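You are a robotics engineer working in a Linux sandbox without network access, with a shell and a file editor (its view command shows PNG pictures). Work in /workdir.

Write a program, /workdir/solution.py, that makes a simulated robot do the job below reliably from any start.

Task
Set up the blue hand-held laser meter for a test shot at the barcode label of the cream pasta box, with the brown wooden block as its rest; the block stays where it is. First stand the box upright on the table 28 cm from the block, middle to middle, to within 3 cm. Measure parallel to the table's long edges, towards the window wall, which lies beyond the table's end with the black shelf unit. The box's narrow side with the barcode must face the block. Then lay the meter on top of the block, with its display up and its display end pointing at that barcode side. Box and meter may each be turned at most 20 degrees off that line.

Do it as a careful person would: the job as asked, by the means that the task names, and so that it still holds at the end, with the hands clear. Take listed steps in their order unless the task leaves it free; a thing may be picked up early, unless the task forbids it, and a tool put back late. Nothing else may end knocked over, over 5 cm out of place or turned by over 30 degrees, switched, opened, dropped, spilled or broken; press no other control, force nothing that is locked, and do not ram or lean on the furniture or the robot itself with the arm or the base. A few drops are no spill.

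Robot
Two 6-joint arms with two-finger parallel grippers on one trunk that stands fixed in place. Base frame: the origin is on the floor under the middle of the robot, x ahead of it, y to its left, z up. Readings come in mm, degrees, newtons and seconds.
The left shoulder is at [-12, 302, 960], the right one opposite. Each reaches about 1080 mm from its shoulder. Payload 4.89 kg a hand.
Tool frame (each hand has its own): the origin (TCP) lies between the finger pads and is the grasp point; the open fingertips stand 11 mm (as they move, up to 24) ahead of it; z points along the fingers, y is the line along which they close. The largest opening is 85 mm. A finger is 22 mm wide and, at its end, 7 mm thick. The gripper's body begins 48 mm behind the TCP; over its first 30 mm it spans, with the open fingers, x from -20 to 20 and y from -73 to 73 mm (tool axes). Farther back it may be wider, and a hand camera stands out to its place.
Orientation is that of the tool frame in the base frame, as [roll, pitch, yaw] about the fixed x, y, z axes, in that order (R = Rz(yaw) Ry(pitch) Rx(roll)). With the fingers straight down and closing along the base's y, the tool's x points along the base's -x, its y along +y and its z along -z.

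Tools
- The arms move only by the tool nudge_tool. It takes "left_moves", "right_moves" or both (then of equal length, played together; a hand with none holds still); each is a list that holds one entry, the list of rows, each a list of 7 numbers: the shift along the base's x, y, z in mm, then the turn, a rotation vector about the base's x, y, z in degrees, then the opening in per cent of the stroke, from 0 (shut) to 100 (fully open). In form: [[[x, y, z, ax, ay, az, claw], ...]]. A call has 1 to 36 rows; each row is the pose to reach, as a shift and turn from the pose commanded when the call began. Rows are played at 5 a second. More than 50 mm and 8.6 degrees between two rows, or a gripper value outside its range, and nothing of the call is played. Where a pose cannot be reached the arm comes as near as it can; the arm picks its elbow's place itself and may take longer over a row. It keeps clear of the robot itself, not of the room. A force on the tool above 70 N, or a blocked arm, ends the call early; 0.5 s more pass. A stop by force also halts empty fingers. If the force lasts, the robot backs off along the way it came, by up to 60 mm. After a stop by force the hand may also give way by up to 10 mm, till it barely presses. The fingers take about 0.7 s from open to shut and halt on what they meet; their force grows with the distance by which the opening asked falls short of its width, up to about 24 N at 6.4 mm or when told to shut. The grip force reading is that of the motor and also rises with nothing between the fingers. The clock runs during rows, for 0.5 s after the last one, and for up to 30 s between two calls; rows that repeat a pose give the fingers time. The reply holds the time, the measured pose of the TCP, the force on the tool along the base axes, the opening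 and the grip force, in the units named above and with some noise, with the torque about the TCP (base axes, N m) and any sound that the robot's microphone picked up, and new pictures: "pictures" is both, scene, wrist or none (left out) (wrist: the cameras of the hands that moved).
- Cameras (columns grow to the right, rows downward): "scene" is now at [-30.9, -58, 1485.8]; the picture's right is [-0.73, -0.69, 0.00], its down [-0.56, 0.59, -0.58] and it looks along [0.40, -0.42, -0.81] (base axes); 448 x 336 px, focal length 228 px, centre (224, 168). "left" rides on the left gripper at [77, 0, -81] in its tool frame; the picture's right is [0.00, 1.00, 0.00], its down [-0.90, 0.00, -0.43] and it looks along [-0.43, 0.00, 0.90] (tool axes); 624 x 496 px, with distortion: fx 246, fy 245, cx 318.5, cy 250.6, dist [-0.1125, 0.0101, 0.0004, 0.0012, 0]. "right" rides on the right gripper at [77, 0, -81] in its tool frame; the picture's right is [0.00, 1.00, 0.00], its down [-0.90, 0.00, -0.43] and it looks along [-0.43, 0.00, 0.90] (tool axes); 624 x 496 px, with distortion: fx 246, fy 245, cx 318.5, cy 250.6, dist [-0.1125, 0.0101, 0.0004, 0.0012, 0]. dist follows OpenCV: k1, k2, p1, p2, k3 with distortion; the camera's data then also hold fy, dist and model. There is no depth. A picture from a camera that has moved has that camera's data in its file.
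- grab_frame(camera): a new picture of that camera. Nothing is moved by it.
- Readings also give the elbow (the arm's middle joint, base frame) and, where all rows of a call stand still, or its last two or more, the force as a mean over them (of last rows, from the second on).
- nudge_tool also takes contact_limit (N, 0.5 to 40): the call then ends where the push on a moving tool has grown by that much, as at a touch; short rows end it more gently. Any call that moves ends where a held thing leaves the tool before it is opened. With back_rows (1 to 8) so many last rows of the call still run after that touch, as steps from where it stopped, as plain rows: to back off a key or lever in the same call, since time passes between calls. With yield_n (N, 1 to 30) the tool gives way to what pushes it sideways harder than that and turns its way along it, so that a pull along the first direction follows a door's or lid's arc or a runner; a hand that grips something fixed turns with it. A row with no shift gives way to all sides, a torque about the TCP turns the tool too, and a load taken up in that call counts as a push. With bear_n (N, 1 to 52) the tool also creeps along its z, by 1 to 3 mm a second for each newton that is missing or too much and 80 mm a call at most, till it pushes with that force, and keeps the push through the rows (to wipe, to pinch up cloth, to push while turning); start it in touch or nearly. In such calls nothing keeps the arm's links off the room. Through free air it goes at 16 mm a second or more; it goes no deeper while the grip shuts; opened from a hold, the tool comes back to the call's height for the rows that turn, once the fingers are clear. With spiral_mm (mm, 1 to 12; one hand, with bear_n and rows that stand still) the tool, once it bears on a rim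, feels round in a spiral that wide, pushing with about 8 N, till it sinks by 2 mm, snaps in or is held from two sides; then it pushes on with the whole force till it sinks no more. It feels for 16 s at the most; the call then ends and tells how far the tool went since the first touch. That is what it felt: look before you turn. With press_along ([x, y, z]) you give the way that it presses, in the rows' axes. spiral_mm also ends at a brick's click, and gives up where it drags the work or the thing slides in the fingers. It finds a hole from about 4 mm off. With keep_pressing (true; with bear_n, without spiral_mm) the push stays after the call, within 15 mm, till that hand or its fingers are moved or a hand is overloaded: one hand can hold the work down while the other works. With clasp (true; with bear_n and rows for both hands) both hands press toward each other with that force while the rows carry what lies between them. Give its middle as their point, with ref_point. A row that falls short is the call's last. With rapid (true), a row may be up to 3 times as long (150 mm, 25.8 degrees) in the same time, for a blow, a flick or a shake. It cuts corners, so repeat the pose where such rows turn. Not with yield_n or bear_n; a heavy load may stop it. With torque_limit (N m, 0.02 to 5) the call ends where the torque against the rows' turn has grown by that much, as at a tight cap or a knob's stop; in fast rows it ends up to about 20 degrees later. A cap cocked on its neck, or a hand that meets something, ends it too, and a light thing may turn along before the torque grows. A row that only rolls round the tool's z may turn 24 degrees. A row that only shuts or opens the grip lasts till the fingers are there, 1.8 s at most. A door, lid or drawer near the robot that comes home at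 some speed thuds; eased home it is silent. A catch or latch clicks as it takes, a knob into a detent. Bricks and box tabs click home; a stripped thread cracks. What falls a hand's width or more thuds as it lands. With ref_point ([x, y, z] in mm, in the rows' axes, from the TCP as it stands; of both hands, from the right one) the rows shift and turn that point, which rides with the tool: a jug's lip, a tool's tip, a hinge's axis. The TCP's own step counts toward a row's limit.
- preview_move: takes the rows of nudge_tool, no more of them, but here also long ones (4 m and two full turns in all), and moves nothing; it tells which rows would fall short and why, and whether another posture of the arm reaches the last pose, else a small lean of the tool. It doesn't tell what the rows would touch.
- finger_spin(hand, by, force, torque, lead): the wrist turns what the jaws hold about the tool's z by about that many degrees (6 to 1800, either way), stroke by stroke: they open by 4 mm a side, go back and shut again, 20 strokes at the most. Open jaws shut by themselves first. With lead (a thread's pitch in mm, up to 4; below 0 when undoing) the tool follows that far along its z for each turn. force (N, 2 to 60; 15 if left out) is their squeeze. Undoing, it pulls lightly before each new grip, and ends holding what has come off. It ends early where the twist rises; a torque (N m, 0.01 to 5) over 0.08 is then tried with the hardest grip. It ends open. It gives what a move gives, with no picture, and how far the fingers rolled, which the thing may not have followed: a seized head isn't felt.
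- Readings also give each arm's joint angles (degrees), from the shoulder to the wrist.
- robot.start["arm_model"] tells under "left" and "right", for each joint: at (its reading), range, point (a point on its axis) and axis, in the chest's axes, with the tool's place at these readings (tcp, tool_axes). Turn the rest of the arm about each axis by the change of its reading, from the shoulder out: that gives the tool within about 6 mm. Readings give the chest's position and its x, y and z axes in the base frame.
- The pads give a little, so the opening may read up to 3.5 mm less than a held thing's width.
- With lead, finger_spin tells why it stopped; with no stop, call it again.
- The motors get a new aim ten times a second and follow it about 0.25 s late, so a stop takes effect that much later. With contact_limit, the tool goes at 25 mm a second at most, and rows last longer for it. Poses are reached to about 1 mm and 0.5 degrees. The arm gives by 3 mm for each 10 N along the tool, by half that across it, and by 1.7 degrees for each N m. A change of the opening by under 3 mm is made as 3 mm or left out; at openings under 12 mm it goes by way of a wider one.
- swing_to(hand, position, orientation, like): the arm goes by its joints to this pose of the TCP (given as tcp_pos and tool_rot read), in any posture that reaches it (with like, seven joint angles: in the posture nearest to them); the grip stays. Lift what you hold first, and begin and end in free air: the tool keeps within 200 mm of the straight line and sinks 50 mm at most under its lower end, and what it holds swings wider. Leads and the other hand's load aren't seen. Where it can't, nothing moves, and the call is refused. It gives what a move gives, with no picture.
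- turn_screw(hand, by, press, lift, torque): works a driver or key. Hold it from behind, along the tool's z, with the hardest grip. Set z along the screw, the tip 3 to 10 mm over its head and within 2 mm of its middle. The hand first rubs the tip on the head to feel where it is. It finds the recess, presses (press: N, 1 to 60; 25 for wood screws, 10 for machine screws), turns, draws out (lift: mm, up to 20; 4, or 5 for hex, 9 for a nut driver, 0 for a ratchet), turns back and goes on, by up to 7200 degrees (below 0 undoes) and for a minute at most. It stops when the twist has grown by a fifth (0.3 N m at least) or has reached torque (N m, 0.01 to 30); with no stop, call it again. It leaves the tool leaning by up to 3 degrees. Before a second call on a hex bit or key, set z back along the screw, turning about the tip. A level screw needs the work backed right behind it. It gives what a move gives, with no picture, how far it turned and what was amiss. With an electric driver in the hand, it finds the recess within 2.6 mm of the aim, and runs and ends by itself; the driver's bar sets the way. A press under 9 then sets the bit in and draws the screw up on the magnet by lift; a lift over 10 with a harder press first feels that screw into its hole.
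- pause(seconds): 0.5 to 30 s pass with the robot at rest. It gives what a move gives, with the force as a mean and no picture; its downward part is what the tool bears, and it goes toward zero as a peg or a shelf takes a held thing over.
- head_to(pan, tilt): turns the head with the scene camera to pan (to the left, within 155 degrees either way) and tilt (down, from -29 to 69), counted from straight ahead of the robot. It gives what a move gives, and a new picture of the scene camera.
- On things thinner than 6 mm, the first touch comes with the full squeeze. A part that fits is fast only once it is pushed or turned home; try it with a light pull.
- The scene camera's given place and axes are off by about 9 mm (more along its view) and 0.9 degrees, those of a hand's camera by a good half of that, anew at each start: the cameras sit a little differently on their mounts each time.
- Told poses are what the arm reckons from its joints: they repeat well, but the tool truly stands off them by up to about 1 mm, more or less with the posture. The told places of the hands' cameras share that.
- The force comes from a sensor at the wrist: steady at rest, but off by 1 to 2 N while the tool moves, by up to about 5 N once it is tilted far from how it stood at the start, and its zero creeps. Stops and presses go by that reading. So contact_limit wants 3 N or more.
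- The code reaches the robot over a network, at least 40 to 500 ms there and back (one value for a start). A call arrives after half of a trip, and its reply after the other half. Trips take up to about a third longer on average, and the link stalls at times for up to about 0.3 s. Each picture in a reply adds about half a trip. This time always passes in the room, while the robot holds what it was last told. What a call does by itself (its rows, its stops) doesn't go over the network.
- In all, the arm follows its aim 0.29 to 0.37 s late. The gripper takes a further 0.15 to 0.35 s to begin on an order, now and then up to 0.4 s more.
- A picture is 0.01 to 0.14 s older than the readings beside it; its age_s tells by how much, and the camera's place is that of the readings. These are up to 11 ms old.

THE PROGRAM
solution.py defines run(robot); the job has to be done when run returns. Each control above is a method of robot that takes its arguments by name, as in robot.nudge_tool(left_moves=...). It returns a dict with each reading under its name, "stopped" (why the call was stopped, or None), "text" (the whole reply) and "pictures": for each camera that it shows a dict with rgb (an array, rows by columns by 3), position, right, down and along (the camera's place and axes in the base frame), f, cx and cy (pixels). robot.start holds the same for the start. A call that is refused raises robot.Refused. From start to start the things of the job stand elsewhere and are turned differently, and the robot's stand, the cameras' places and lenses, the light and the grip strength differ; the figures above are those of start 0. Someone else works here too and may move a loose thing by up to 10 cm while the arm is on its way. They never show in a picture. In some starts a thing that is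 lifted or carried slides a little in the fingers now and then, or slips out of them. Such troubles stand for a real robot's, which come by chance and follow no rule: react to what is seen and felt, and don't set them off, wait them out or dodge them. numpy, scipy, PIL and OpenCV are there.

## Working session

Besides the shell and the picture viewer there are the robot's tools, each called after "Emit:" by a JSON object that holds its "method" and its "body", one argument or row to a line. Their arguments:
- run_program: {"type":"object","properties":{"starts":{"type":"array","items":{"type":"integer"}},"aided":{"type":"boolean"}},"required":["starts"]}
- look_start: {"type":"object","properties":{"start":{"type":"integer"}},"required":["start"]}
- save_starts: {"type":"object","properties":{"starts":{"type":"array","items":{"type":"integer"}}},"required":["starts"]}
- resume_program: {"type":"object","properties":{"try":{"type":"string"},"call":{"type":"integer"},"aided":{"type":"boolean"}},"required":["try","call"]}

Start 0 reads:
time_s: 0.0
left_tcp_pos: [559.2, -39.4, 1067.4]
left_tool_rot: [-180.0, 0.0, -180.0]
left_wrist_force: [0.0, 0.0, 0.0]
left_wrist_torque: [0.0, 0.0, 0.0]
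left_opening: 85.1
left_gripper_force: 0.1
left_joint angles: [31.2, 24.3, 0.0, 71.3, 95.6, 90.0, 31.3]
left_elbow: [206.0, 323.0, 1347.1]
right_tcp_pos: [167.9, -807.8, 1081.6]
right_tool_rot: [180.0, -0.1, -180.0]
right_wrist_force: [0.0, 0.0, 0.0]
right_wrist_torque: [0.0, 0.0, 0.0]
right_opening: 85.1
right_gripper_force: 0.0
right_joint angles: [-93.9, -14.9, 0.0, 111.8, 96.9, 90.1, -93.9]
right_elbow: [74.0, -312.0, 1371.1]
chest position: [0.0, 0.0, 960.2]
chest axes: [[1.0, 0.0, 0.0], [0.0, 1.0, 0.0], [0.0, 0.0, 1.0]]
head pan, tilt: [-46.5, 54.6]
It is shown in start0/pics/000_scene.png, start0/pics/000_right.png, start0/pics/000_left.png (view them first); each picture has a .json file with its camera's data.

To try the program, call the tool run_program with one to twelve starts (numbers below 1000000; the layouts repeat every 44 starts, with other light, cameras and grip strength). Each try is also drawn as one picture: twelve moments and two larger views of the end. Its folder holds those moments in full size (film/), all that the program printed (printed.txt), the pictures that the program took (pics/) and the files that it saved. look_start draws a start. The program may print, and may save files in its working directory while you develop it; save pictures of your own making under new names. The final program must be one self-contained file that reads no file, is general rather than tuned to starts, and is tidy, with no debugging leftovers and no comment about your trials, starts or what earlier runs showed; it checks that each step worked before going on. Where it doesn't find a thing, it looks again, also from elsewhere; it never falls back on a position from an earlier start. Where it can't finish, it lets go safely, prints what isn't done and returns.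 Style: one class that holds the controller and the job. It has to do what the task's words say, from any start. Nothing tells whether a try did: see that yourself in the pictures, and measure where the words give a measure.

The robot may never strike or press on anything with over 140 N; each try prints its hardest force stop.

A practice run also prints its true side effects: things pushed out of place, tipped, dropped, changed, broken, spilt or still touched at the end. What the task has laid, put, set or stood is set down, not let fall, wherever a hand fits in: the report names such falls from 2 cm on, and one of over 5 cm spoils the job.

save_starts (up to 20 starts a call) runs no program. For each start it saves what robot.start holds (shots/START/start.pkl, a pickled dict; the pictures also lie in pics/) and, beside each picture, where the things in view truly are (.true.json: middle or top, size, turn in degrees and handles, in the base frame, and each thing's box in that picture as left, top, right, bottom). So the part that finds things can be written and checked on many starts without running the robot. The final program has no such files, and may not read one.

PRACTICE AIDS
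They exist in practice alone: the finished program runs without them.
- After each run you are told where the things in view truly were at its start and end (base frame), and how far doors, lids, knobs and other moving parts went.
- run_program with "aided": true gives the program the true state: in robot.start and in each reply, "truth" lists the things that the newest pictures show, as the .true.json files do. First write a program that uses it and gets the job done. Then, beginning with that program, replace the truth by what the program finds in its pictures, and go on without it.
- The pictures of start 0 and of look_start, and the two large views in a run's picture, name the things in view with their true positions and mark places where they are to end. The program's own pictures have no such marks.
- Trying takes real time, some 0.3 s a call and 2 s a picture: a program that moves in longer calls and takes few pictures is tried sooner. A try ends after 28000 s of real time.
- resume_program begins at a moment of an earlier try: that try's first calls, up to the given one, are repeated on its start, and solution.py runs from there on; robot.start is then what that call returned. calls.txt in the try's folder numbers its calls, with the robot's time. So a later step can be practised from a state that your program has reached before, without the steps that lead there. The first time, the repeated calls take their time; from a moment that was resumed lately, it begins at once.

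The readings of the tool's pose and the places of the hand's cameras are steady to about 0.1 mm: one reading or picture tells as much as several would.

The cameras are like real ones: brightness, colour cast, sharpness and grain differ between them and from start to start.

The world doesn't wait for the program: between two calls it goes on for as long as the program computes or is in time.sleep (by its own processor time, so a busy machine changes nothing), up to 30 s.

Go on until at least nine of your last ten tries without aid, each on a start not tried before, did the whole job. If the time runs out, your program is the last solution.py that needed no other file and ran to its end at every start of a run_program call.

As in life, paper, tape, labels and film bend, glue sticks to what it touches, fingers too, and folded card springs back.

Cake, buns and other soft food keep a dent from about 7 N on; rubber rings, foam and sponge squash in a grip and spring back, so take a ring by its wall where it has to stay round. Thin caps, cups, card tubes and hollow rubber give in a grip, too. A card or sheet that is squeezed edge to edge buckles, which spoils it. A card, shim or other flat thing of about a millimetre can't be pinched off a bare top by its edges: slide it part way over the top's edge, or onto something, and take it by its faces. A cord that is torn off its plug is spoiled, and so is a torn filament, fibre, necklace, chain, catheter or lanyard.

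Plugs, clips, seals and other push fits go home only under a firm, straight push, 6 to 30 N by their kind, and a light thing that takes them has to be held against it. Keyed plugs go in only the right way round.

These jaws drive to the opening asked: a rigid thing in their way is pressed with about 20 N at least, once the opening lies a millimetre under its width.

```bash
cd /workdir; ls -laR . | head -50; cat start0/pics/*.json; nproc; python3 -c "import cv2, scipy, numpy, sys; print(cv2.__version__, scipy.__version__, numpy.__version__, sys.version)"; pip list 2>/dev/null
```

```text
.:
total 16
drwxr-xr-x  4 agent agent 4096 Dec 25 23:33 .
drwxr-xr-x 22 root  root  4096 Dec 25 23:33 ..
drwxr-xr-x  2 agent agent 4096 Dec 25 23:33 pics
drwxr-xr-x  3 agent agent 4096 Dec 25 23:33 start0

./pics:
total 8
drwxr-xr-x 2 agent agent 4096 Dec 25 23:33 .
drwxr-xr-x 4 agent agent 4096 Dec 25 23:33 ..

./start0:
total 12
drwxr-xr-x 3 agent agent 4096 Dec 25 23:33 .
drwxr-xr-x 4 agent agent 4096 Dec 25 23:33 ..
drwxr-xr-x 2 agent agent 4096 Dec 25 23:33 pics

./start0/pics:
total 1072
drwxr-xr-x 2 agent agent   4096 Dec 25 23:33 .
drwxr-xr-x 3 agent agent   4096 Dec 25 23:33 ..
-rw-r--r-- 1 agent agent    270 Jan  1  1970 000_left.json
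-rw-r--r-- 1 agent agent 437403 Jan  1  1970 000_left.png
-rw-r--r-- 1 agent agent    271 Jan  1  1970 000_right.json
-rw-r--r-- 1 agent agent 381800 Jan  1  1970 000_right.png
-rw-r--r-- 1 agent agent    197 Jan  1  1970 000_scene.json
-rw-r--r-- 1 agent agent 250942 Jan  1  1970 000_scene.png
{"position": [482.1, -40.4, 1148.4], "right": [-0.001, 1.0, 0.0008], "down": [0.9026, 0.0006, 0.4306], "along": [0.4306, 0.0012, -0.9026], "f": 246.0, "cx": 318.5, "cy": 250.6, "fy": 245.0, "dist": [-0.1125, 0.0101, 0.0004, 0.0012, 0], "model": "radial", "age_s": 0.053}{"position": [90.6, -807.7, 1163.2], "right": [-0.0018, 1.0, 0.0019], "down": [0.9031, 0.0008, 0.4294], "along": [0.4294, 0.0024, -0.9031], "f": 246.0, "cx": 318.5, "cy": 250.6, "fy": 245.0, "dist": [-0.1125, 0.0101, 0.0004, 0.0012, 0], "model": "radial", "age_s": 0.021}{"position": [-30.9, -58.0, 1485.8], "right": [-0.7255, -0.6882, 0.0], "down": [-0.5607, 0.5911, -0.5799], "along": [0.3991, -0.4207, -0.8147], "f": 228.0, "cx": 224.0, "cy": 168.0, "age_s": 0.037}2
4.12.0 1.16.1 2.3.5 3.13.15 (main, Aug  5 2026, 12:25:43) [GCC 15.3.0]
```

View /workdir/start0/pics/000_scene.png

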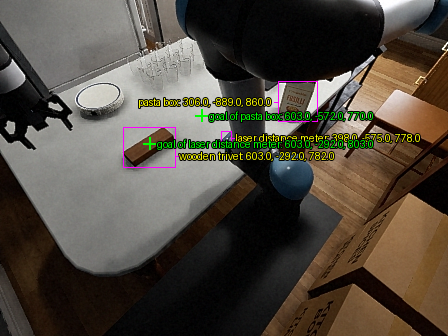

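View /workdir/start0/pics/000_right.png

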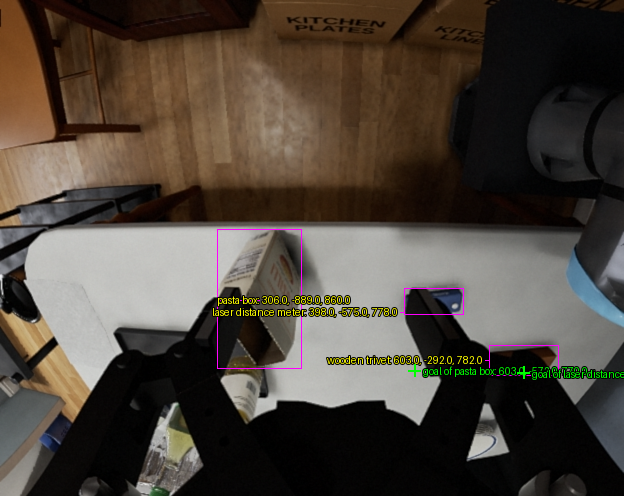

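View /workdir/start0/pics/000_left.png

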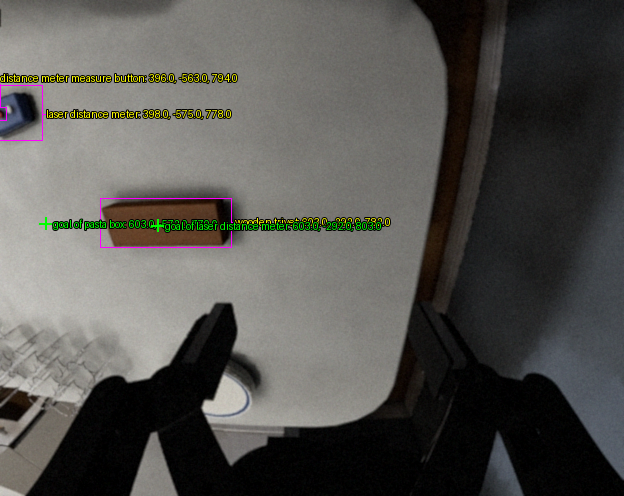

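Emit:
{"method": "save_starts", "body": {
  "starts": [0,1,2,3,4,5,6,7,8,9,10,11,12,13,14,15,16,17,18,19]
}}

```text
shots/0: start.pkl, pics/000_scene.true.json, pics/000_right.true.json, pics/000_left.true.json
shots/1: start.pkl, pics/000_scene.true.json, pics/000_right.true.json, pics/000_left.true.json
shots/2: start.pkl, pics/000_scene.true.json, pics/000_right.true.json, pics/000_left.true.json
shots/3: start.pkl, pics/000_scene.true.json, pics/000_right.true.json, pics/000_left.true.json
shots/4: start.pkl, pics/000_scene.true.json, pics/000_right.true.json, pics/000_left.true.json
shots/5: start.pkl, pics/000_scene.true.json, pics/000_right.true.json, pics/000_left.true.json
shots/6: start.pkl, pics/000_scene.true.json, pics/000_right.true.json, pics/000_left.true.json
shots/7: start.pkl, pics/000_scene.true.json, pics/000_right.true.json, pics/000_left.true.json
shots/8: start.pkl, pics/000_scene.true.json, pics/000_right.true.json, pics/000_left.true.json
shots/9: start.pkl, pics/000_scene.true.json, pics/000_right.true.json, pics/000_left.true.json
shots/10: start.pkl, pics/000_scene.true.json, pics/000_right.true.json, pics/000_left.true.json
shots/11: start.pkl, pics/000_scene.true.json, pics/000_right.true.json, pics/000_left.true.json
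shots/12: start.pkl, pics/000_scene.true.json, pics/000_right.true.json, pics/000_left.true.json
shots/13: start.pkl, pics/000_scene.true.json, pics/000_right.true.json, pics/000_left.true.json
shots/14: start.pkl, pics/000_scene.true.json, pics/000_right.true.json, pics/000_left.true.json
shots/15: start.pkl, pics/000_scene.true.json, pics/000_right.true.json, pics/000_left.true.json
shots/16: start.pkl, pics/000_scene.true.json, pics/000_right.true.json, pics/000_left.true.json
shots/17: start.pkl, pics/000_scene.true.json, pics/000_right.true.json, pics/000_left.true.json
shots/18: start.pkl, pics/000_scene.true.json, pics/000_right.true.json, pics/000_left.true.json
shots/19: start.pkl, pics/000_scene.true.json, pics/000_right.true.json, pics/000_left.true.json
```

Emit:
{"method": "look_start", "body": {
  "start": 1
}}

```text
time_s: 0.0
left_tcp_pos: [555.0, 77.0, 1102.2]
left_tool_rot: [180.0, 0.0, -180.0]
left_wrist_force: [0.0, 0.0, 0.0]
left_wrist_torque: [0.0, 0.0, 0.0]
left_opening: 85.3
left_gripper_force: 0.1
left_joint angles: [21.8, 13.1, 0.0, 81.2, 94.3, 89.9, 21.8]
left_elbow: [147.0, 378.0, 1374.0]
right_tcp_pos: [679.1, -380.5, 1086.7]
right_tool_rot: [-180.0, 0.0, -180.0]
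right_wrist_force: [0.0, 0.0, 0.0]
right_wrist_torque: [0.0, 0.0, 0.0]
right_opening: 85.3
right_gripper_force: 0.1
right_joint angles: [-8.8, 15.8, 0.0, 80.1, 95.9, 90.0, -8.9]
right_elbow: [175.1, -431.0, 1369.0]
chest position: [0.1, -0.0, 960.0]
chest axes: [[1.0, 0.0, 0.0], [0.0, 1.0, 0.0], [0.0, 0.0, 1.0]]
pictures: runs/002_start1/pics/000_scene.png, runs/002_start1/pics/000_right.png, runs/002_start1/pics/000_left.png
```

Emit:
{"method": "save_starts", "body": {
  "starts": [20,21,22,23,24,25,26,27,28,29,30,31,32,33,34,35,36,37,38,39]
}}

```text
shots/20: start.pkl, pics/000_scene.true.json, pics/000_right.true.json, pics/000_left.true.json
shots/21: start.pkl, pics/000_scene.true.json, pics/000_right.true.json, pics/000_left.true.json
shots/22: start.pkl, pics/000_scene.true.json, pics/000_right.true.json, pics/000_left.true.json
shots/23: start.pkl, pics/000_scene.true.json, pics/000_right.true.json, pics/000_left.true.json
shots/24: start.pkl, pics/000_scene.true.json, pics/000_right.true.json, pics/000_left.true.json
shots/25: start.pkl, pics/000_scene.true.json, pics/000_right.true.json, pics/000_left.true.json
shots/26: start.pkl, pics/000_scene.true.json, pics/000_right.true.json, pics/000_left.true.json
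shots/27: start.pkl, pics/000_scene.true.json, pics/000_right.true.json, pics/000_left.true.json
shots/28: start.pkl, pics/000_scene.true.json, pics/000_right.true.json, pics/000_left.true.json
shots/29: start.pkl, pics/000_scene.true.json, pics/000_right.true.json, pics/000_left.true.json
shots/30: start.pkl, pics/000_scene.true.json, pics/000_right.true.json, pics/000_left.true.json
shots/31: start.pkl, pics/000_scene.true.json, pics/000_right.true.json, pics/000_left.true.json
shots/32: start.pkl, pics/000_scene.true.json, pics/000_right.true.json, pics/000_left.true.json
shots/33: start.pkl, pics/000_scene.true.json, pics/000_right.true.json, pics/000_left.true.json
shots/34: start.pkl, pics/000_scene.true.json, pics/000_right.true.json, pics/000_left.true.json
shots/35: start.pkl, pics/000_scene.true.json, pics/000_right.true.json, pics/000_left.true.json
shots/36: start.pkl, pics/000_scene.true.json, pics/000_right.true.json, pics/000_left.true.json
shots/37: start.pkl, pics/000_scene.true.json, pics/000_right.true.json, pics/000_left.true.json
shots/38: start.pkl, pics/000_scene.true.json, pics/000_right.true.json, pics/000_left.true.json
shots/39: start.pkl, pics/000_scene.true.json, pics/000_right.true.json, pics/000_left.true.json
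```

```bash
cd /workdir; ls shots/0 shots/0/pics; cat shots/0/pics/*.true.json; python3 -c "
import pickle
s=pickle.load(open('shots/0/start.pkl','rb'))
for k,v in s.items():
    if k=='pictures':
        for c,p in v.items(): print(c,{a:(b if a!='rgb' else b.shape) for a,b in p.items()})
    else: print(k,repr(v))
"
```

```text
shots/0:
pics
start.pkl

shots/0/pics:
000_left.json
000_left.png
000_left.true.json
000_right.json
000_right.png
000_right.true.json
000_scene.json
000_scene.png
000_scene.true.json
{"time_s": 0.0, "things": [{"name": "pasta box", "centre": [306.0, -889.0, 860.0], "size": [122.0, 56.0, 190.0], "yaw": -160.0, "tilt": 0, "foot_top_z": [765.0, 955.0]}, {"name": "dining table", "top": [750.0, -720.0, 765.0], "size": [1540.0, 900.0], "yaw": 90.0}, {"name": "laser distance meter", "centre": [398.0, -575.0, 778.0], "size": [112.0, 48.0, 26.0], "yaw": -82.0, "tilt": 0, "foot_top_z": [765.0, 791.0], "box": [-11, 85, 42, 140]}, {"name": "wooden trivet", "centre": [603.0, -292.0, 782.0], "size": [200.0, 70.0, 35.0], "yaw": 90.0, "tilt": 0, "foot_top_z": [765.0, 800.0], "box": [100, 198, 231, 247]}, {"name": "distance meter measure button", "centre": [396.0, -563.0, 794.0], "handles": [[396.0, -563.0, 797.0]], "moves": "slides", "axis": [0.0, 0.0, -1.0], "now": -0.0, "shut_open": [0.0, 3.0], "box": [-6, 107, 6, 120]}]}{"time_s": 0.0, "things": [{"name": "pasta box", "centre": [306.0, -889.0, 860.0], "size": [122.0, 56.0, 190.0], "yaw": -160.0, "tilt": 0, "foot_top_z": [765.0, 955.0], "box": [217, 229, 301, 368]}, {"name": "dining table", "top": [750.0, -720.0, 765.0], "size": [1540.0, 900.0], "yaw": 90.0}, {"name": "laser distance meter", "centre": [398.0, -575.0, 778.0], "size": [112.0, 48.0, 26.0], "yaw": -82.0, "tilt": 0, "foot_top_z": [765.0, 791.0],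 "box": [404, 288, 463, 314]}, {"name": "wooden trivet", "centre": [603.0, -292.0, 782.0], "size": [200.0, 70.0, 35.0], "yaw": 90.0, "tilt": 0, "foot_top_z": [765.0, 800.0], "box": [489, 345, 558, 375]}, {"name": "distance meter measure button", "centre": [396.0, -563.0, 794.0], "handles": [[396.0, -563.0, 797.0]], "moves": "slides", "axis": [0.0, 0.0, -1.0], "now": -0.0, "shut_open": [0.0, 3.0]}]}{"time_s": 0.0, "things": [{"name": "pasta box", "centre": [306.0, -889.0, 860.0], "size": [122.0, 56.0, 190.0], "yaw": -160.0, "tilt": 0, "foot_top_z": [765.0, 955.0], "box": [278, 81, 317, 121]}, {"name": "dining table", "top": [750.0, -720.0, 765.0], "size": [1540.0, 900.0], "yaw": 90.0}, {"name": "laser distance meter", "centre": [398.0, -575.0, 778.0], "size": [112.0, 48.0, 26.0], "yaw": -82.0, "tilt": 0, "foot_top_z": [765.0, 791.0], "box": [221, 131, 231, 146]}, {"name": "wooden trivet", "centre": [603.0, -292.0, 782.0], "size": [200.0, 70.0, 35.0], "yaw": 90.0, "tilt": 0, "foot_top_z": [765.0, 800.0], "box": [123, 127, 175, 167]}, {"name": "distance meter measure button", "centre": [396.0, -563.0, 794.0], "handles": [[396.0, -563.0, 797.0]], "moves": "slides", "axis": [0.0, 0.0, -1.0], "now": -0.0, "shut_open": [0.0, 3.0]}]}stopped None
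text 'time_s: 0.0\nleft_tcp_pos: [559.2, -39.4, 1067.4]\nleft_tool_rot: [-180.0, 0.0, -180.0]\nleft_wrist_force: [0.0, 0.0, 0.0]\nleft_wrist_torque: [0.0, 0.0, 0.0]\nleft_opening: 85.1\nleft_gripper_force: 0.1\nleft_joint angles: [31.2, 24.3, 0.0, 71.3, 95.6, 90.0, 31.3]\nleft_elbow: [206.0, 323.0, 1347.1]\nright_tcp_pos: [167.9, -807.8, 1081.6]\nright_tool_rot: [180.0, -0.1, -180.0]\nright_wrist_force: [0.0, 0.0, 0.0]\nright_wrist_torque: [0.0, 0.0, 0.0]\nright_opening: 85.1\nright_gripper_force: 0.0\nright_joint angles: [-93.9, -14.9, 0.0, 111.8, 96.9, 90.1, -93.9]\nright_elbow: [74.0, -312.0, 1371.1]\nchest position: [0.0, 0.0, 960.2]\nchest axes: [[1.0, 0.0, 0.0], [0.0, 1.0, 0.0], [0.0, 0.0, 1.0]]\nhead pan, tilt: [-46.5, 54.6]'
time_s 0.0
left_tcp_pos [559.2, -39.4, 1067.4]
left_tool_rot [-180.0, 0.0, -180.0]
left_wrist_force [0.0, 0.0, 0.0]
left_wrist_torque [0.0, 0.0, 0.0]
left_opening 85.1
left_gripper_force 0.1
left_joint angles [31.2, 24.3, 0.0, 71.3, 95.6, 90.0, 31.3]
left_elbow [206.0, 323.0, 1347.1]
right_tcp_pos [167.9, -807.8, 1081.6]
right_tool_rot [180.0, -0.1, -180.0]
right_wrist_force [0.0, 0.0, 0.0]
right_wrist_torque [0.0, 0.0, 0.0]
right_opening 85.1
right_gripper_force 0.0
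right_joint angles [-93.9, -14.9, 0.0, 111.8, 96.9, 90.1, -93.9]
right_elbow [74.0, -312.0, 1371.1]
chest position [0.0, 0.0, 960.2]
chest axes [[1.0, 0.0, 0.0], [0.0, 1.0, 0.0], [0.0, 0.0, 1.0]]
head pan, tilt [-46.5, 54.6]
scene {'position': array([ -30.9,  -58. , 1485.8]), 'right': array([-0.7255, -0.6882,  0.    ]), 'down': array([-0.5607,  0.5911, -0.5799]), 'along': array([ 0.3991, -0.4207, -0.8147]), 'f': 228.0, 'cx': 224.0, 'cy': 168.0, 'age_s': 0.037, 'rgb': (336, 448, 3)}
right {'position': array([  90.6, -807.7, 1163.2]), 'right': array([-0.0018,  1.    ,  0.0019]), 'down': array([9.031e-01, 8.000e-04, 4.294e-01]), 'along': array([ 0.4294,  0.0024, -0.9031]), 'f': 246.0, 'cx': 318.5, 'cy': 250.6, 'fy': 245.0, 'dist': array([-0.1125,  0.0101,  0.0004,  0.0012,  0.    ]), 'model': 'radial', 'age_s': 0.021, 'rgb': (496, 624, 3)}
left {'position': array([ 482.1,  -40.4, 1148.4]), 'right': array([-1.e-03,  1.e+00,  8.e-04]), 'down': array([9.026e-01, 6.000e-04, 4.306e-01]), 'along': array([ 0.4306,  0.0012, -0.9026]), 'f': 246.0, 'cx': 318.5, 'cy': 250.6, 'fy': 245.0, 'dist': array([-0.1125,  0.0101,  0.0004,  0.0012,  0.    ]), 'model': 'radial', 'age_s': 0.053, 'rgb': (496, 624, 3)}
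arm_model {'left': {'at': [31.24, 24.29, 0.0, 71.28, 95.58, 90.0, 31.25], 'range': [[-170.0, 170.0], [-95.0, 112.0], [0.0, 0.0], [2.0, 164.0], [-66.0, 273.0], [-170.0, 170.0], [-175.0, 175.0]], 'point': [[60.0, 420.0, 0.0], [-11.6, 302.0, 0.0], [-11.6, 302.0, 0.0], [205.9, 323.3, 387.4], [539.4, 121.0, 349.3], [473.6, 12.4, 349.3], [559.1, -39.5, 249.3]], 'axis': [[0.0, 0.0, -1.0], [0.5186, 0.855, 0.0], [0.0, 0.0, 0.0], [0.5186, 0.855, 0.0], [-0.5186, -0.855, 0.0], [0.855, -0.5186, 0.0001], [0.0, 0.0001, 1.0]], 'slides': [False, False, False, False, False, False, False], 'tcp': [559.1, -39.5, 107.3], 'tool_axes': [[-1.0, -0.0002, 0.0], [-0.0002, 1.0, -0.0001], [0.0, -0.0001, -1.0]]}, 'right': {'at': [-93.86, -14.89, 0.0, 111.79, 96.86, 90.08, -93.9], 'range': [[-170.0, 170.0], [-95.0, 112.0], [0.0, 0.0], [2.0, 164.0], [-66.0, 273.0], [-170.0, 170.0], [-175.0, 175.0]], 'point': [[60.0, -420.0, 0.0], [197.7, -429.3, 0.0], [197.7, -429.3, 0.0], [74.3, -311.6, 410.7], [48.1, -699.8, 363.6], [174.9, -708.4, 363.6], [168.0, -808.1, 263.5]], 'axis': [[0.0, 0.0, 1.0], [0.9977, -0.0673, 0.0], [0.0, 0.0, 0.0], [0.9977, -0.0673, 0.0], [-0.9977, 0.0673, 0.0], [0.0673, 0.9977, 0.0008], [-0.0013, 0.0009, -1.0]], 'slides': [False, False, False, False, False, False, False], 'tcp': [167.8, -807.9, 121.5], 'tool_axes': [[-1.0, -0.0008, 0.0013], [-0.0008, 1.0, 0.0009], [-0.0013, 0.0009, -1.0]]}}
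```

Emit:
{"method": "save_starts", "body": {
  "starts": [40,41,42,43]
}}

```text
shots/40: start.pkl, pics/000_scene.true.json, pics/000_right.true.json, pics/000_left.true.json
shots/41: start.pkl, pics/000_scene.true.json, pics/000_right.true.json, pics/000_left.true.json
shots/42: start.pkl, pics/000_scene.true.json, pics/000_right.true.json, pics/000_left.true.json
shots/43: start.pkl, pics/000_scene.true.json, pics/000_right.true.json, pics/000_left.true.json
```

```bash
cd /workdir; cat > tab.py <<'E'
import pickle,json,glob
for i in range(44):
    try: s=pickle.load(open(f'shots/{i}/start.pkl','rb'))
    except: continue
    T={}
    for f in glob.glob(f'shots/{i}/pics/*.true.json'):
        for t in json.load(open(f))['things']: T[t['name']]=t
    def g(n):
        t=T.get(n)
        if not t: return 'None'
        return f"{[int(v) for v in t.get('centre',t.get('top'))]} {[int(v) for v in t['size']]} y{t['yaw']:.0f} t{t.get('tilt')}"
    print(i,'BOX',g('pasta box'),'| M',g('laser distance meter'),'| B',g('wooden trivet'),'| T',g('dining table'), [n for n in T if n not in('pasta box','laser distance meter','wooden trivet','dining table','distance meter measure button')])
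    print('     L',s['left_tcp_pos'],s['left_tool_rot'],'R',s['right_tcp_pos'],s['right_tool_rot'],s.get('head pan, tilt'),s['chest position'])
E
python3 tab.py
```

```text
0 BOX [306, -889, 860] [122, 56, 190] y-160 t0 | M [398, -575, 778] [112, 48, 26] y-82 t0 | B [603, -292, 782] [200, 70, 35] y90 t0 | T [750, -720, 765] [1540, 900] y90 tNone []
     L [559.2, -39.4, 1067.4] [-180.0, 0.0, -180.0] R [167.9, -807.8, 1081.6] [180.0, -0.1, -180.0] [-46.5, 54.6] [0.0, 0.0, 960.2]
1 BOX [660, -242, 860] [122, 56, 190] y-115 t0 | M [448, 117, 778] [112, 48, 26] y32 t0 | B [585, -70, 782] [200, 70, 35] y135 t0 | T [1075, -14, 765] [1540, 900] y135 tNone ['distance meter clear button']
     L [555.0, 77.0, 1102.2] [180.0, 0.0, -180.0] R [679.1, -380.5, 1086.7] [-180.0, 0.0, -180.0] None [0.1, -0.0, 960.0]
2 BOX [578, -148, 860] [122, 56, 190] y-115 t0 | M [368, 165, 778] [112, 48, 26] y-110 t0 | B [713, 78, 782] [200, 70, 35] y135 t0 | T [1075, -14, 765] [1540, 900] y135 tNone ['distance meter clear button']
     L [554.6, 289.4, 1022.9] [-179.9, 0.1, -179.9] R [562.0, -211.7, 1044.4] [-180.0, 0.0, 179.9] None [-0.0, 0.0, 960.0]
3 BOX [904, -289, 860] [122, 56, 190] y-115 t0 | M [518, -62, 778] [112, 48, 26] y-103 t0 | B [711, 199, 782] [200, 70, 35] y135 t0 | T [1075, -14, 765] [1540, 900] y135 tNone ['distance meter clear button']
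     L [515.5, 220.4, 1034.8] [-179.9, 0.1, -180.0] R [609.0, -302.7, 1047.2] [-180.0, 0.0, -180.0] None [0.2, 0.1, 959.9]
4 BOX [557, -137, 860] [122, 56, 190] y-115 t0 | M [701, 250, 778] [112, 48, 26] y29 t0 | B [570, 17, 782] [200, 70, 35] y135 t0 | T [1075, -14, 765] [1540, 900] y135 tNone ['distance meter clear button']
     L [585.4, 299.1, 1053.5] [180.0, 0.0, -180.0] R [685.7, -258.0, 1042.8] [-180.0, 0.0, -180.0] None [0.2, 0.1, 960.1]
5 BOX [858, -240, 860] [122, 56, 190] y-115 t0 | M [649, -21, 778] [112, 48, 26] y175 t0 | B [719, 159, 782] [200, 70, 35] y135 t0 | T [1075, -14, 765] [1540, 900] y135 tNone ['distance meter clear button']
     L [526.7, 191.3, 1000.9] [-180.0, 0.0, -180.0] R [556.7, -214.6, 1084.6] [180.0, 0.0, -180.0] None [-0.1, -0.2, 960.0]
6 BOX [780, 40, 860] [122, 56, 190] y-115 t0 | M [583, 95, 778] [112, 48, 26] y58 t0 | B [793, 317, 782] [200, 70, 35] y135 t0 | T [1075, -14, 765] [1540, 900] y135 tNone ['distance meter clear button']
     L [498.8, 362.6, 1057.1] [-179.9, 0.0, -180.0] R [687.0, -216.1, 1027.4] [180.0, -0.1, -180.0] None [0.0, -0.1, 960.0]
7 BOX [409, -663, 860] [122, 56, 190] y-160 t0 | M [322, -178, 778] [112, 48, 26] y-114 t0 | B [642, -398, 782] [200, 70, 35] y90 t0 | T [750, -720, 765] [1540, 900] y90 tNone ['distance meter clear button']
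     L [558.1, -52.2, 1071.8] [180.0, 0.0, -179.9] R [440.4, -469.9, 1045.6] [-180.0, 0.1, -179.9] [-36.9, 51.7] [-0.1, 0.2, 959.9]
8 BOX [721, -211, 860] [122, 56, 190] y-115 t0 | M [332, 81, 778] [112, 48, 26] y-171 t0 | B [856, 33, 782] [200, 70, 35] y135 t0 | T [1075, -14, 765] [1540, 900] y135 tNone ['distance meter clear button']
     L [540.2, 149.4, 1094.4] [-180.0, 0.0, 180.0] R [691.9, -378.3, 1009.1] [-180.0, 0.0, -180.0] None [0.0, 0.0, 960.1]
9 BOX [542, -102, 860] [122, 56, 190] y-115 t0 | M [465, 265, 778] [112, 48, 26] y-160 t0 | B [668, 118, 782] [200, 70, 35] y135 t0 | T [1075, -14, 765] [1540, 900] y135 tNone ['distance meter clear button', 'blue-rimmed plate']
     L [650.6, 364.0, 1001.6] [-180.0, 0.0, -180.0] R [589.2, -254.6, 1102.1] [-180.0, 0.0, -180.0] None [-0.0, -0.0, 960.0]
10 BOX [463, -565, 860] [122, 56, 190] y-160 t0 | M [370, -241, 778] [112, 48, 26] y-5 t0 | B [713, -191, 782] [200, 70, 35] y90 t0 | T [750, -720, 765] [1540, 900] y90 tNone ['distance meter clear button']
     L [559.0, -39.8, 1054.1] [-180.0, 0.0, 180.0] R [422.5, -519.2, 1007.8] [-179.9, 0.1, -179.9] None [-0.0, 0.0, 960.0]
11 BOX [605, 8, 860] [122, 56, 190] y-115 t0 | M [308, 258, 778] [112, 48, 26] y-156 t0 | B [732, 308, 782] [200, 70, 35] y135 t0 | T [1075, -14, 765] [1540, 900] y135 tNone ['distance meter clear button']
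     L [541.2, 358.8, 1018.3] [-180.0, 0.0, -180.0] R [598.4, -63.1, 997.1] [180.0, 0.1, -180.0] None [0.0, -0.0, 960.1]
12 BOX [799, -358, 860] [122, 56, 190] y-115 t0 | M [397, 18, 778] [112, 48, 26] y-144 t0 | B [513, 240, 782] [200, 70, 35] y135 t0 | T [1075, -14, 765] [1540, 900] y135 tNone ['distance meter clear button', 'blue-rimmed plate']
     L [644.5, 296.5, 1068.7] [-180.0, -0.1, 179.9] R [637.4, -222.0, 1022.4] [-180.0, -0.1, 180.0] None [0.1, -0.1, 960.1]
13 BOX [406, -131, 860] [122, 56, 190] y-160 t0 | M [343, 289, 778] [112, 48, 26] y-170 t0 | B [534, -18, 782] [200, 70, 35] y90 t0 | T [700, -220, 765] [1540, 900] y90 tNone ['lid', 'vegetable oil bottle', 'wine glass', 'distance meter clear button', 'tumbler', 'elderflower bottle']
     L [569.2, 194.7, 1007.1] [-180.0, 0.0, 180.0] R [620.9, -278.8, 1013.2] [179.9, 0.1, -180.0] None [-0.1, 0.1, 960.0]
14 BOX [615, -66, 860] [122, 56, 190] y-115 t0 | M [469, 132, 778] [112, 48, 26] y-108 t0 | B [824, 269, 782] [200, 70, 35] y135 t0 | T [1075, -14, 765] [1540, 900] y135 tNone ['distance meter clear button']
     L [572.9, 388.6, 1042.5] [180.0, 0.1, -179.9] R [543.6, -138.0, 1074.6] [-180.0, 0.0, -180.0] None [0.1, 0.1, 959.9]
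15 BOX [699, -136, 860] [122, 56, 190] y-115 t0 | M [595, 7, 778] [112, 48, 26] y148 t0 | B [697, 214, 782] [200, 70, 35] y135 t0 | T [1075, -14, 765] [1540, 900] y135 tNone ['distance meter clear button']
     L [656.0, 255.1, 1070.2] [-179.9, -0.1, 180.0] R [697.0, -213.8, 998.2] [-180.0, 0.0, -180.0] None [-0.1, 0.0, 960.0]
16 BOX [771, -325, 860] [122, 56, 190] y-115 t0 | M [705, 115, 778] [112, 48, 26] y-147 t0 | B [812, -51, 782] [200, 70, 35] y135 t0 | T [1075, -14, 765] [1540, 900] y135 tNone ['distance meter clear button']
     L [551.9, 97.5, 997.7] [179.9, 0.0, 180.0] R [596.6, -323.0, 1069.0] [-180.0, 0.1, -179.9] None [-0.1, 0.1, 960.0]
17 BOX [676, -161, 860] [122, 56, 190] y-115 t0 | M [547, 14, 778] [112, 48, 26] y-127 t0 | B [717, 189, 782] [200, 70, 35] y135 t0 | T [1075, -14, 765] [1540, 900] y135 tNone ['distance meter clear button']
     L [523.0, 203.1, 1060.6] [180.0, 0.0, 180.0] R [710.8, -256.8, 1006.1] [-179.9, 0.0, 179.9] None [-0.1, -0.1, 960.1]
18 BOX [456, 74, 860] [122, 56, 190] y-115 t0 | M [397, 334, 778] [112, 48, 26] y-49 t0 | B [444, 412, 782] [200, 70, 35] y135 t0 | T [1075, -14, 765] [1540, 900] y135 tNone ['distance meter clear button']
     L [415.6, 518.7, 1054.1] [179.9, 0.1, -179.9] R [560.0, 13.1, 1089.0] [180.0, 0.0, 180.0] [21.0, 63.1] [0.0, 0.1, 959.9]
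19 BOX [846, 44, 860] [122, 56, 190] y-115 t0 | M [431, 152, 778] [112, 48, 26] y22 t0 | B [765, 233, 782] [200, 70, 35] y135 t0 | T [1075, -14, 765] [1540, 900] y135 tNone ['distance meter clear button']
     L [563.4, 325.9, 1046.5] [-180.0, 0.0, 180.0] R [551.5, -101.5, 1065.6] [180.0, 0.0, 180.0] None [-0.1, -0.3, 960.1]
20 BOX [325, 56, 860] [122, 56, 190] y-160 t0 | M [476, 100, 778] [112, 48, 26] y-109 t0 | B [751, 162, 782] [200, 70, 35] y90 t0 | T [700, -420, 765] [1540, 900] y90 tNone ['distance meter clear button', 'tumbler']
     L [581.3, 285.5, 1043.6] [-179.9, 0.0, 180.0] R [538.1, -155.8, 1058.0] [-180.0, 0.0, -179.9] None [-0.1, -0.0, 960.1]
21 BOX [417, -558, 860] [122, 56, 190] y-160 t0 | M [571, -207, 778] [112, 48, 26] y-174 t0 | B [760, -381, 782] [200, 70, 35] y90 t0 | T [750, -720, 765] [1540, 900] y90 tNone ['distance meter clear button']
     L [470.6, -58.8, 1104.8] [180.0, 0.0, -180.0] R [357.6, -501.1, 1054.9] [-179.8, 0.1, -180.0] None [0.0, -0.0, 960.0]
22 BOX [926, -321, 860] [122, 56, 190] y-115 t0 | M [653, -71, 778] [112, 48, 26] y-128 t0 | B [752, 61, 782] [200, 70, 35] y135 t0 | T [1075, -14, 765] [1540, 900] y135 tNone ['distance meter clear button']
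     L [549.6, 109.2, 1101.9] [-180.0, 0.0, -180.0] R [672.5, -411.8, 1019.3] [180.0, 0.1, 180.0] None [-0.0, 0.1, 960.0]
23 BOX [440, -732, 860] [122, 56, 190] y-160 t0 | M [299, -283, 778] [112, 48, 26] y174 t0 | B [516, -299, 782] [200, 70, 35] y90 t0 | T [750, -720, 765] [1540, 900] y90 tNone ['distance meter clear button']
     L [560.7, -4.4, 1015.4] [180.0, 0.0, -180.0] R [169.7, -809.8, 1034.1] [179.9, 0.0, 179.9] None [0.4, 0.1, 960.1]
24 BOX [418, -217, 860] [122, 56, 190] y-160 t0 | M [402, -62, 778] [112, 48, 26] y-114 t0 | B [599, 148, 782] [200, 70, 35] y90 t0 | T [700, -420, 765] [1540, 900] y90 tNone ['lid', 'distance meter clear button', 'vegetable oil bottle']
     L [547.7, 119.4, 1091.8] [-180.0, 0.0, -180.0] R [499.5, -352.1, 1090.2] [-180.0, 0.0, -180.0] None [-0.1, -0.0, 960.1]
25 BOX [466, -431, 860] [122, 56, 190] y-160 t0 | M [466, -191, 778] [112, 48, 26] y31 t0 | B [749, -239, 782] [200, 70, 35] y90 t0 | T [750, -720, 765] [1540, 900] y90 tNone ['distance meter clear button', 'lid']
     L [471.1, -53.0, 1105.3] [-180.0, 0.0, -180.0] R [487.1, -593.8, 1105.6] [-179.8, 0.2, -179.8] None [0.2, -0.0, 960.0]
26 BOX [943, -40, 860] [122, 56, 190] y-115 t0 | M [520, 301, 778] [112, 48, 26] y-88 t0 | B [679, 6, 782] [200, 70, 35] y135 t0 | T [1075, -14, 765] [1540, 900] y135 tNone ['distance meter clear button']
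     L [543.6, 257.2, 1023.3] [-180.0, 0.0, -180.0] R [514.6, -222.0, 1017.4] [-180.0, 0.0, 180.0] [-2.8, 46.7] [0.0, -0.1, 959.8]
27 BOX [787, -309, 860] [122, 56, 190] y-115 t0 | M [500, 88, 778] [112, 48, 26] y-31 t0 | B [602, 135, 782] [200, 70, 35] y135 t0 | T [1075, -14, 765] [1540, 900] y135 tNone ['distance meter clear button']
     L [606.7, 254.7, 1079.0] [180.0, 0.0, 180.0] R [666.7, -324.0, 1019.3] [180.0, 0.0, -180.0] None [0.1, -0.0, 960.1]
28 BOX [896, 67, 860] [122, 56, 190] y-115 t0 | M [672, 364, 778] [112, 48, 26] y25 t0 | B [624, 136, 782] [200, 70, 35] y135 t0 | T [1075, -14, 765] [1540, 900] y135 tNone ['distance meter clear button', 'blue-rimmed plate']
     L [617.7, 425.4, 1054.2] [-180.0, 0.0, -180.0] R [602.8, -203.2, 1096.3] [180.0, 0.0, 180.0] None [-0.0, 0.1, 960.0]
29 BOX [684, -98, 860] [122, 56, 190] y-115 t0 | M [363, 148, 778] [112, 48, 26] y124 t0 | B [795, 66, 782] [200, 70, 35] y135 t0 | T [1075, -14, 765] [1540, 900] y135 tNone ['distance meter clear button']
     L [596.1, 207.0, 1084.6] [180.0, -0.1, 180.0] R [680.9, -269.1, 1047.1] [180.0, 0.1, 180.0] None [0.0, 0.1, 959.9]
30 BOX [379, -112, 860] [122, 56, 190] y-160 t0 | M [480, 232, 778] [112, 48, 26] y-58 t0 | B [651, 8, 782] [200, 70, 35] y90 t0 | T [750, -170, 765] [1540, 900] y90 tNone ['lid', 'vegetable oil bottle', 'elderflower bottle', 'wine glass', 'condiment bottle', 'distance meter clear button', 'bottle tray']
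     L [680.8, 301.1, 1024.8] [180.0, 0.0, -179.9] R [646.4, -353.2, 1012.6] [-179.8, 0.1, -179.9] [10.2, 56.3] [-0.2, -0.1, 960.1]
31 BOX [586, 4, 860] [122, 56, 190] y-115 t0 | M [277, 191, 778] [112, 48, 26] y139 t0 | B [720, 328, 782] [200, 70, 35] y135 t0 | T [1075, -14, 765] [1540, 900] y135 tNone []
     L [614.6, 514.8, 1086.1] [-179.9, 0.1, 179.9] R [551.7, -98.0, 1094.2] [179.9, 0.0, 180.0] None [-0.1, 0.0, 959.9]
32 BOX [606, -194, 860] [122, 56, 190] y-115 t0 | M [300, 253, 778] [112, 48, 26] y-95 t0 | B [540, 62, 782] [200, 70, 35] y135 t0 | T [1075, -14, 765] [1540, 900] y135 tNone ['distance meter clear button']
     L [503.9, 246.7, 1088.3] [180.0, 0.1, -179.9] R [533.9, -171.1, 1073.6] [-180.0, 0.0, 179.9] [9.2, 62.0] [0.1, -0.0, 959.9]
33 BOX [760, -206, 860] [122, 56, 190] y-115 t0 | M [542, -62, 778] [112, 48, 26] y-162 t0 | B [776, 223, 782] [200, 70, 35] y135 t0 | T [1075, -14, 765] [1540, 900] y135 tNone ['distance meter clear button']
     L [494.3, 263.3, 1096.1] [-180.0, 0.0, 179.9] R [646.0, -309.3, 1073.0] [180.0, 0.1, 180.0] None [-0.1, 0.2, 959.9]
34 BOX [727, -187, 860] [122, 56, 190] y-115 t0 | M [423, 115, 778] [112, 48, 26] y165 t0 | B [760, -21, 782] [200, 70, 35] y135 t0 | T [1075, -14, 765] [1540, 900] y135 tNone ['distance meter clear button']
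     L [543.8, 137.3, 1057.4] [-180.0, 0.0, -179.9] R [665.9, -388.7, 1081.2] [179.9, 0.0, 179.9] None [-0.1, 0.2, 960.1]
35 BOX [863, -79, 860] [122, 56, 190] y-115 t0 | M [520, 273, 778] [112, 48, 26] y-70 t0 | B [746, 67, 782] [200, 70, 35] y135 t0 | T [1075, -14, 765] [1540, 900] y135 tNone ['distance meter clear button', 'blue-rimmed plate']
     L [583.2, 330.3, 995.6] [180.0, 0.0, 180.0] R [631.4, -194.0, 1065.3] [180.0, 0.0, 179.9] None [-0.2, 0.1, 960.1]
36 BOX [887, -103, 860] [122, 56, 190] y-115 t0 | M [460, -49, 778] [112, 48, 26] y51 t0 | B [683, 198, 782] [200, 70, 35] y135 t0 | T [1075, -14, 765] [1540, 900] y135 tNone ['distance meter clear button']
     L [576.2, 210.6, 1022.8] [180.0, 0.0, -180.0] R [632.4, -250.5, 1093.9] [-180.0, 0.0, 180.0] None [0.2, 0.1, 960.0]
37 BOX [390, -497, 860] [122, 56, 190] y-160 t0 | M [401, -191, 778] [112, 48, 26] y-84 t0 | B [600, -115, 782] [200, 70, 35] y90 t0 | T [750, -720, 765] [1540, 900] y90 tNone ['distance meter clear button', 'lid', 'vegetable oil bottle']
     L [473.9, -10.8, 1099.8] [-180.0, -0.1, -179.9] R [308.9, -781.2, 1094.9] [180.0, 0.0, 180.0] [-39.7, 53.4] [0.1, -0.0, 959.8]
38 BOX [668, -36, 860] [122, 56, 190] y-115 t0 | M [470, 6, 778] [112, 48, 26] y-171 t0 | B [602, 395, 782] [200, 70, 35] y135 t0 | T [1075, -14, 765] [1540, 900] y135 tNone ['distance meter clear button']
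     L [509.2, 393.8, 1043.9] [-180.0, 0.0, 180.0] R [552.4, -98.1, 1000.0] [-180.0, 0.0, -180.0] None [-0.1, -0.1, 959.8]
39 BOX [566, -22, 860] [122, 56, 190] y-115 t0 | M [435, 395, 778] [112, 48, 26] y-5 t0 | B [613, 149, 782] [200, 70, 35] y135 t0 | T [1075, -14, 765] [1540, 900] y135 tNone ['distance meter clear button', 'blue-rimmed plate']
     L [637.4, 448.8, 998.3] [180.0, 0.0, -179.9] R [538.8, -155.2, 1033.7] [180.0, 0.0, 180.0] [24.9, 57.3] [-0.0, -0.1, 959.9]
40 BOX [724, -238, 860] [122, 56, 190] y-115 t0 | M [389, 192, 778] [112, 48, 26] y172 t0 | B [665, 152, 782] [200, 70, 35] y135 t0 | T [1075, -14, 765] [1540, 900] y135 tNone ['distance meter clear button']
     L [575.2, 269.4, 1068.8] [-180.0, 0.0, -180.0] R [514.1, -221.5, 1103.9] [180.0, 0.0, -179.8] None [-0.1, -0.0, 959.9]
41 BOX [647, -88, 860] [122, 56, 190] y-115 t0 | M [387, 134, 778] [112, 48, 26] y-48 t0 | B [750, 158, 782] [200, 70, 35] y135 t0 | T [1075, -14, 765] [1540, 900] y135 tNone ['distance meter clear button']
     L [615.8, 312.8, 1103.8] [180.0, 0.0, -180.0] R [542.8, -139.0, 1049.9] [180.0, 0.0, -180.0] [4.4, 57.4] [-0.1, -0.2, 960.2]
42 BOX [614, -113, 860] [122, 56, 190] y-115 t0 | M [494, 116, 778] [112, 48, 26] y-172 t0 | B [754, 281, 782] [200, 70, 35] y135 t0 | T [1075, -14, 765] [1540, 900] y135 tNone ['distance meter clear button']
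     L [556.3, 326.9, 1094.6] [-180.0, 0.0, -180.0] R [577.8, -152.1, 1045.8] [179.9, 0.1, -180.0] None [-0.0, 0.0, 960.0]
43 BOX [591, -96, 860] [122, 56, 190] y-115 t0 | M [518, 13, 778] [112, 48, 26] y-117 t0 | B [536, 231, 782] [200, 70, 35] y135 t0 | T [1075, -14, 765] [1540, 900] y135 tNone ['distance meter clear button']
     L [521.9, 293.3, 1091.3] [-180.0, 0.0, 180.0] R [581.7, -218.8, 1079.5] [-180.0, -0.1, 180.0] None [0.1, 0.2, 960.0]
```

```bash
cd /workdir; mkdir -p v; cat > mont.py <<'E'
import sys,cv2,numpy as np
def mont(files,out,cols,scale=1.0,labels=None):
    ims=[cv2.imread(f) if isinstance(f,str) else f for f in files]
    ims=[cv2.resize(i,None,fx=scale,fy=scale,interpolation=cv2.INTER_CUBIC if scale>1 else cv2.INTER_AREA) for i in ims]
    h=max(i.shape[0] for i in ims);w=max(i.shape[1] for i in ims)
    rows=(len(ims)+cols-1)//cols
    M=np.zeros((rows*h,cols*w,3),np.uint8)
    for k,i in enumerate(ims):
        r,c=divmod(k,cols);M[r*h:r*h+i.shape[0],c*w:c*w+i.shape[1]]=i
        if labels: cv2.putText(M,str(labels[k]),(c*w+3,r*h+14),0,0.5,(0,255,255),1)
    cv2.imwrite(out,M)
if __name__=='__main__':
    out,cols,scale=sys.argv[1],int(sys.argv[2]),float(sys.argv[3])
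    fs=sys.argv[4:]
    mont(fs,out,cols,scale,[f[-28:] for f in fs])
E
python3 mont.py v/s1.png 4 1 $(for i in 0 1 2 3 4 5 6 7 8 9 10 11; do echo shots/$i/pics/000_scene.png; done)
python3 mont.py v/s2.png 4 1 $(for i in 13 18 20 21 23 24 25 26 28 30 37 39; do echo shots/$i/pics/000_scene.png; done)
```

```text
(no output)
```

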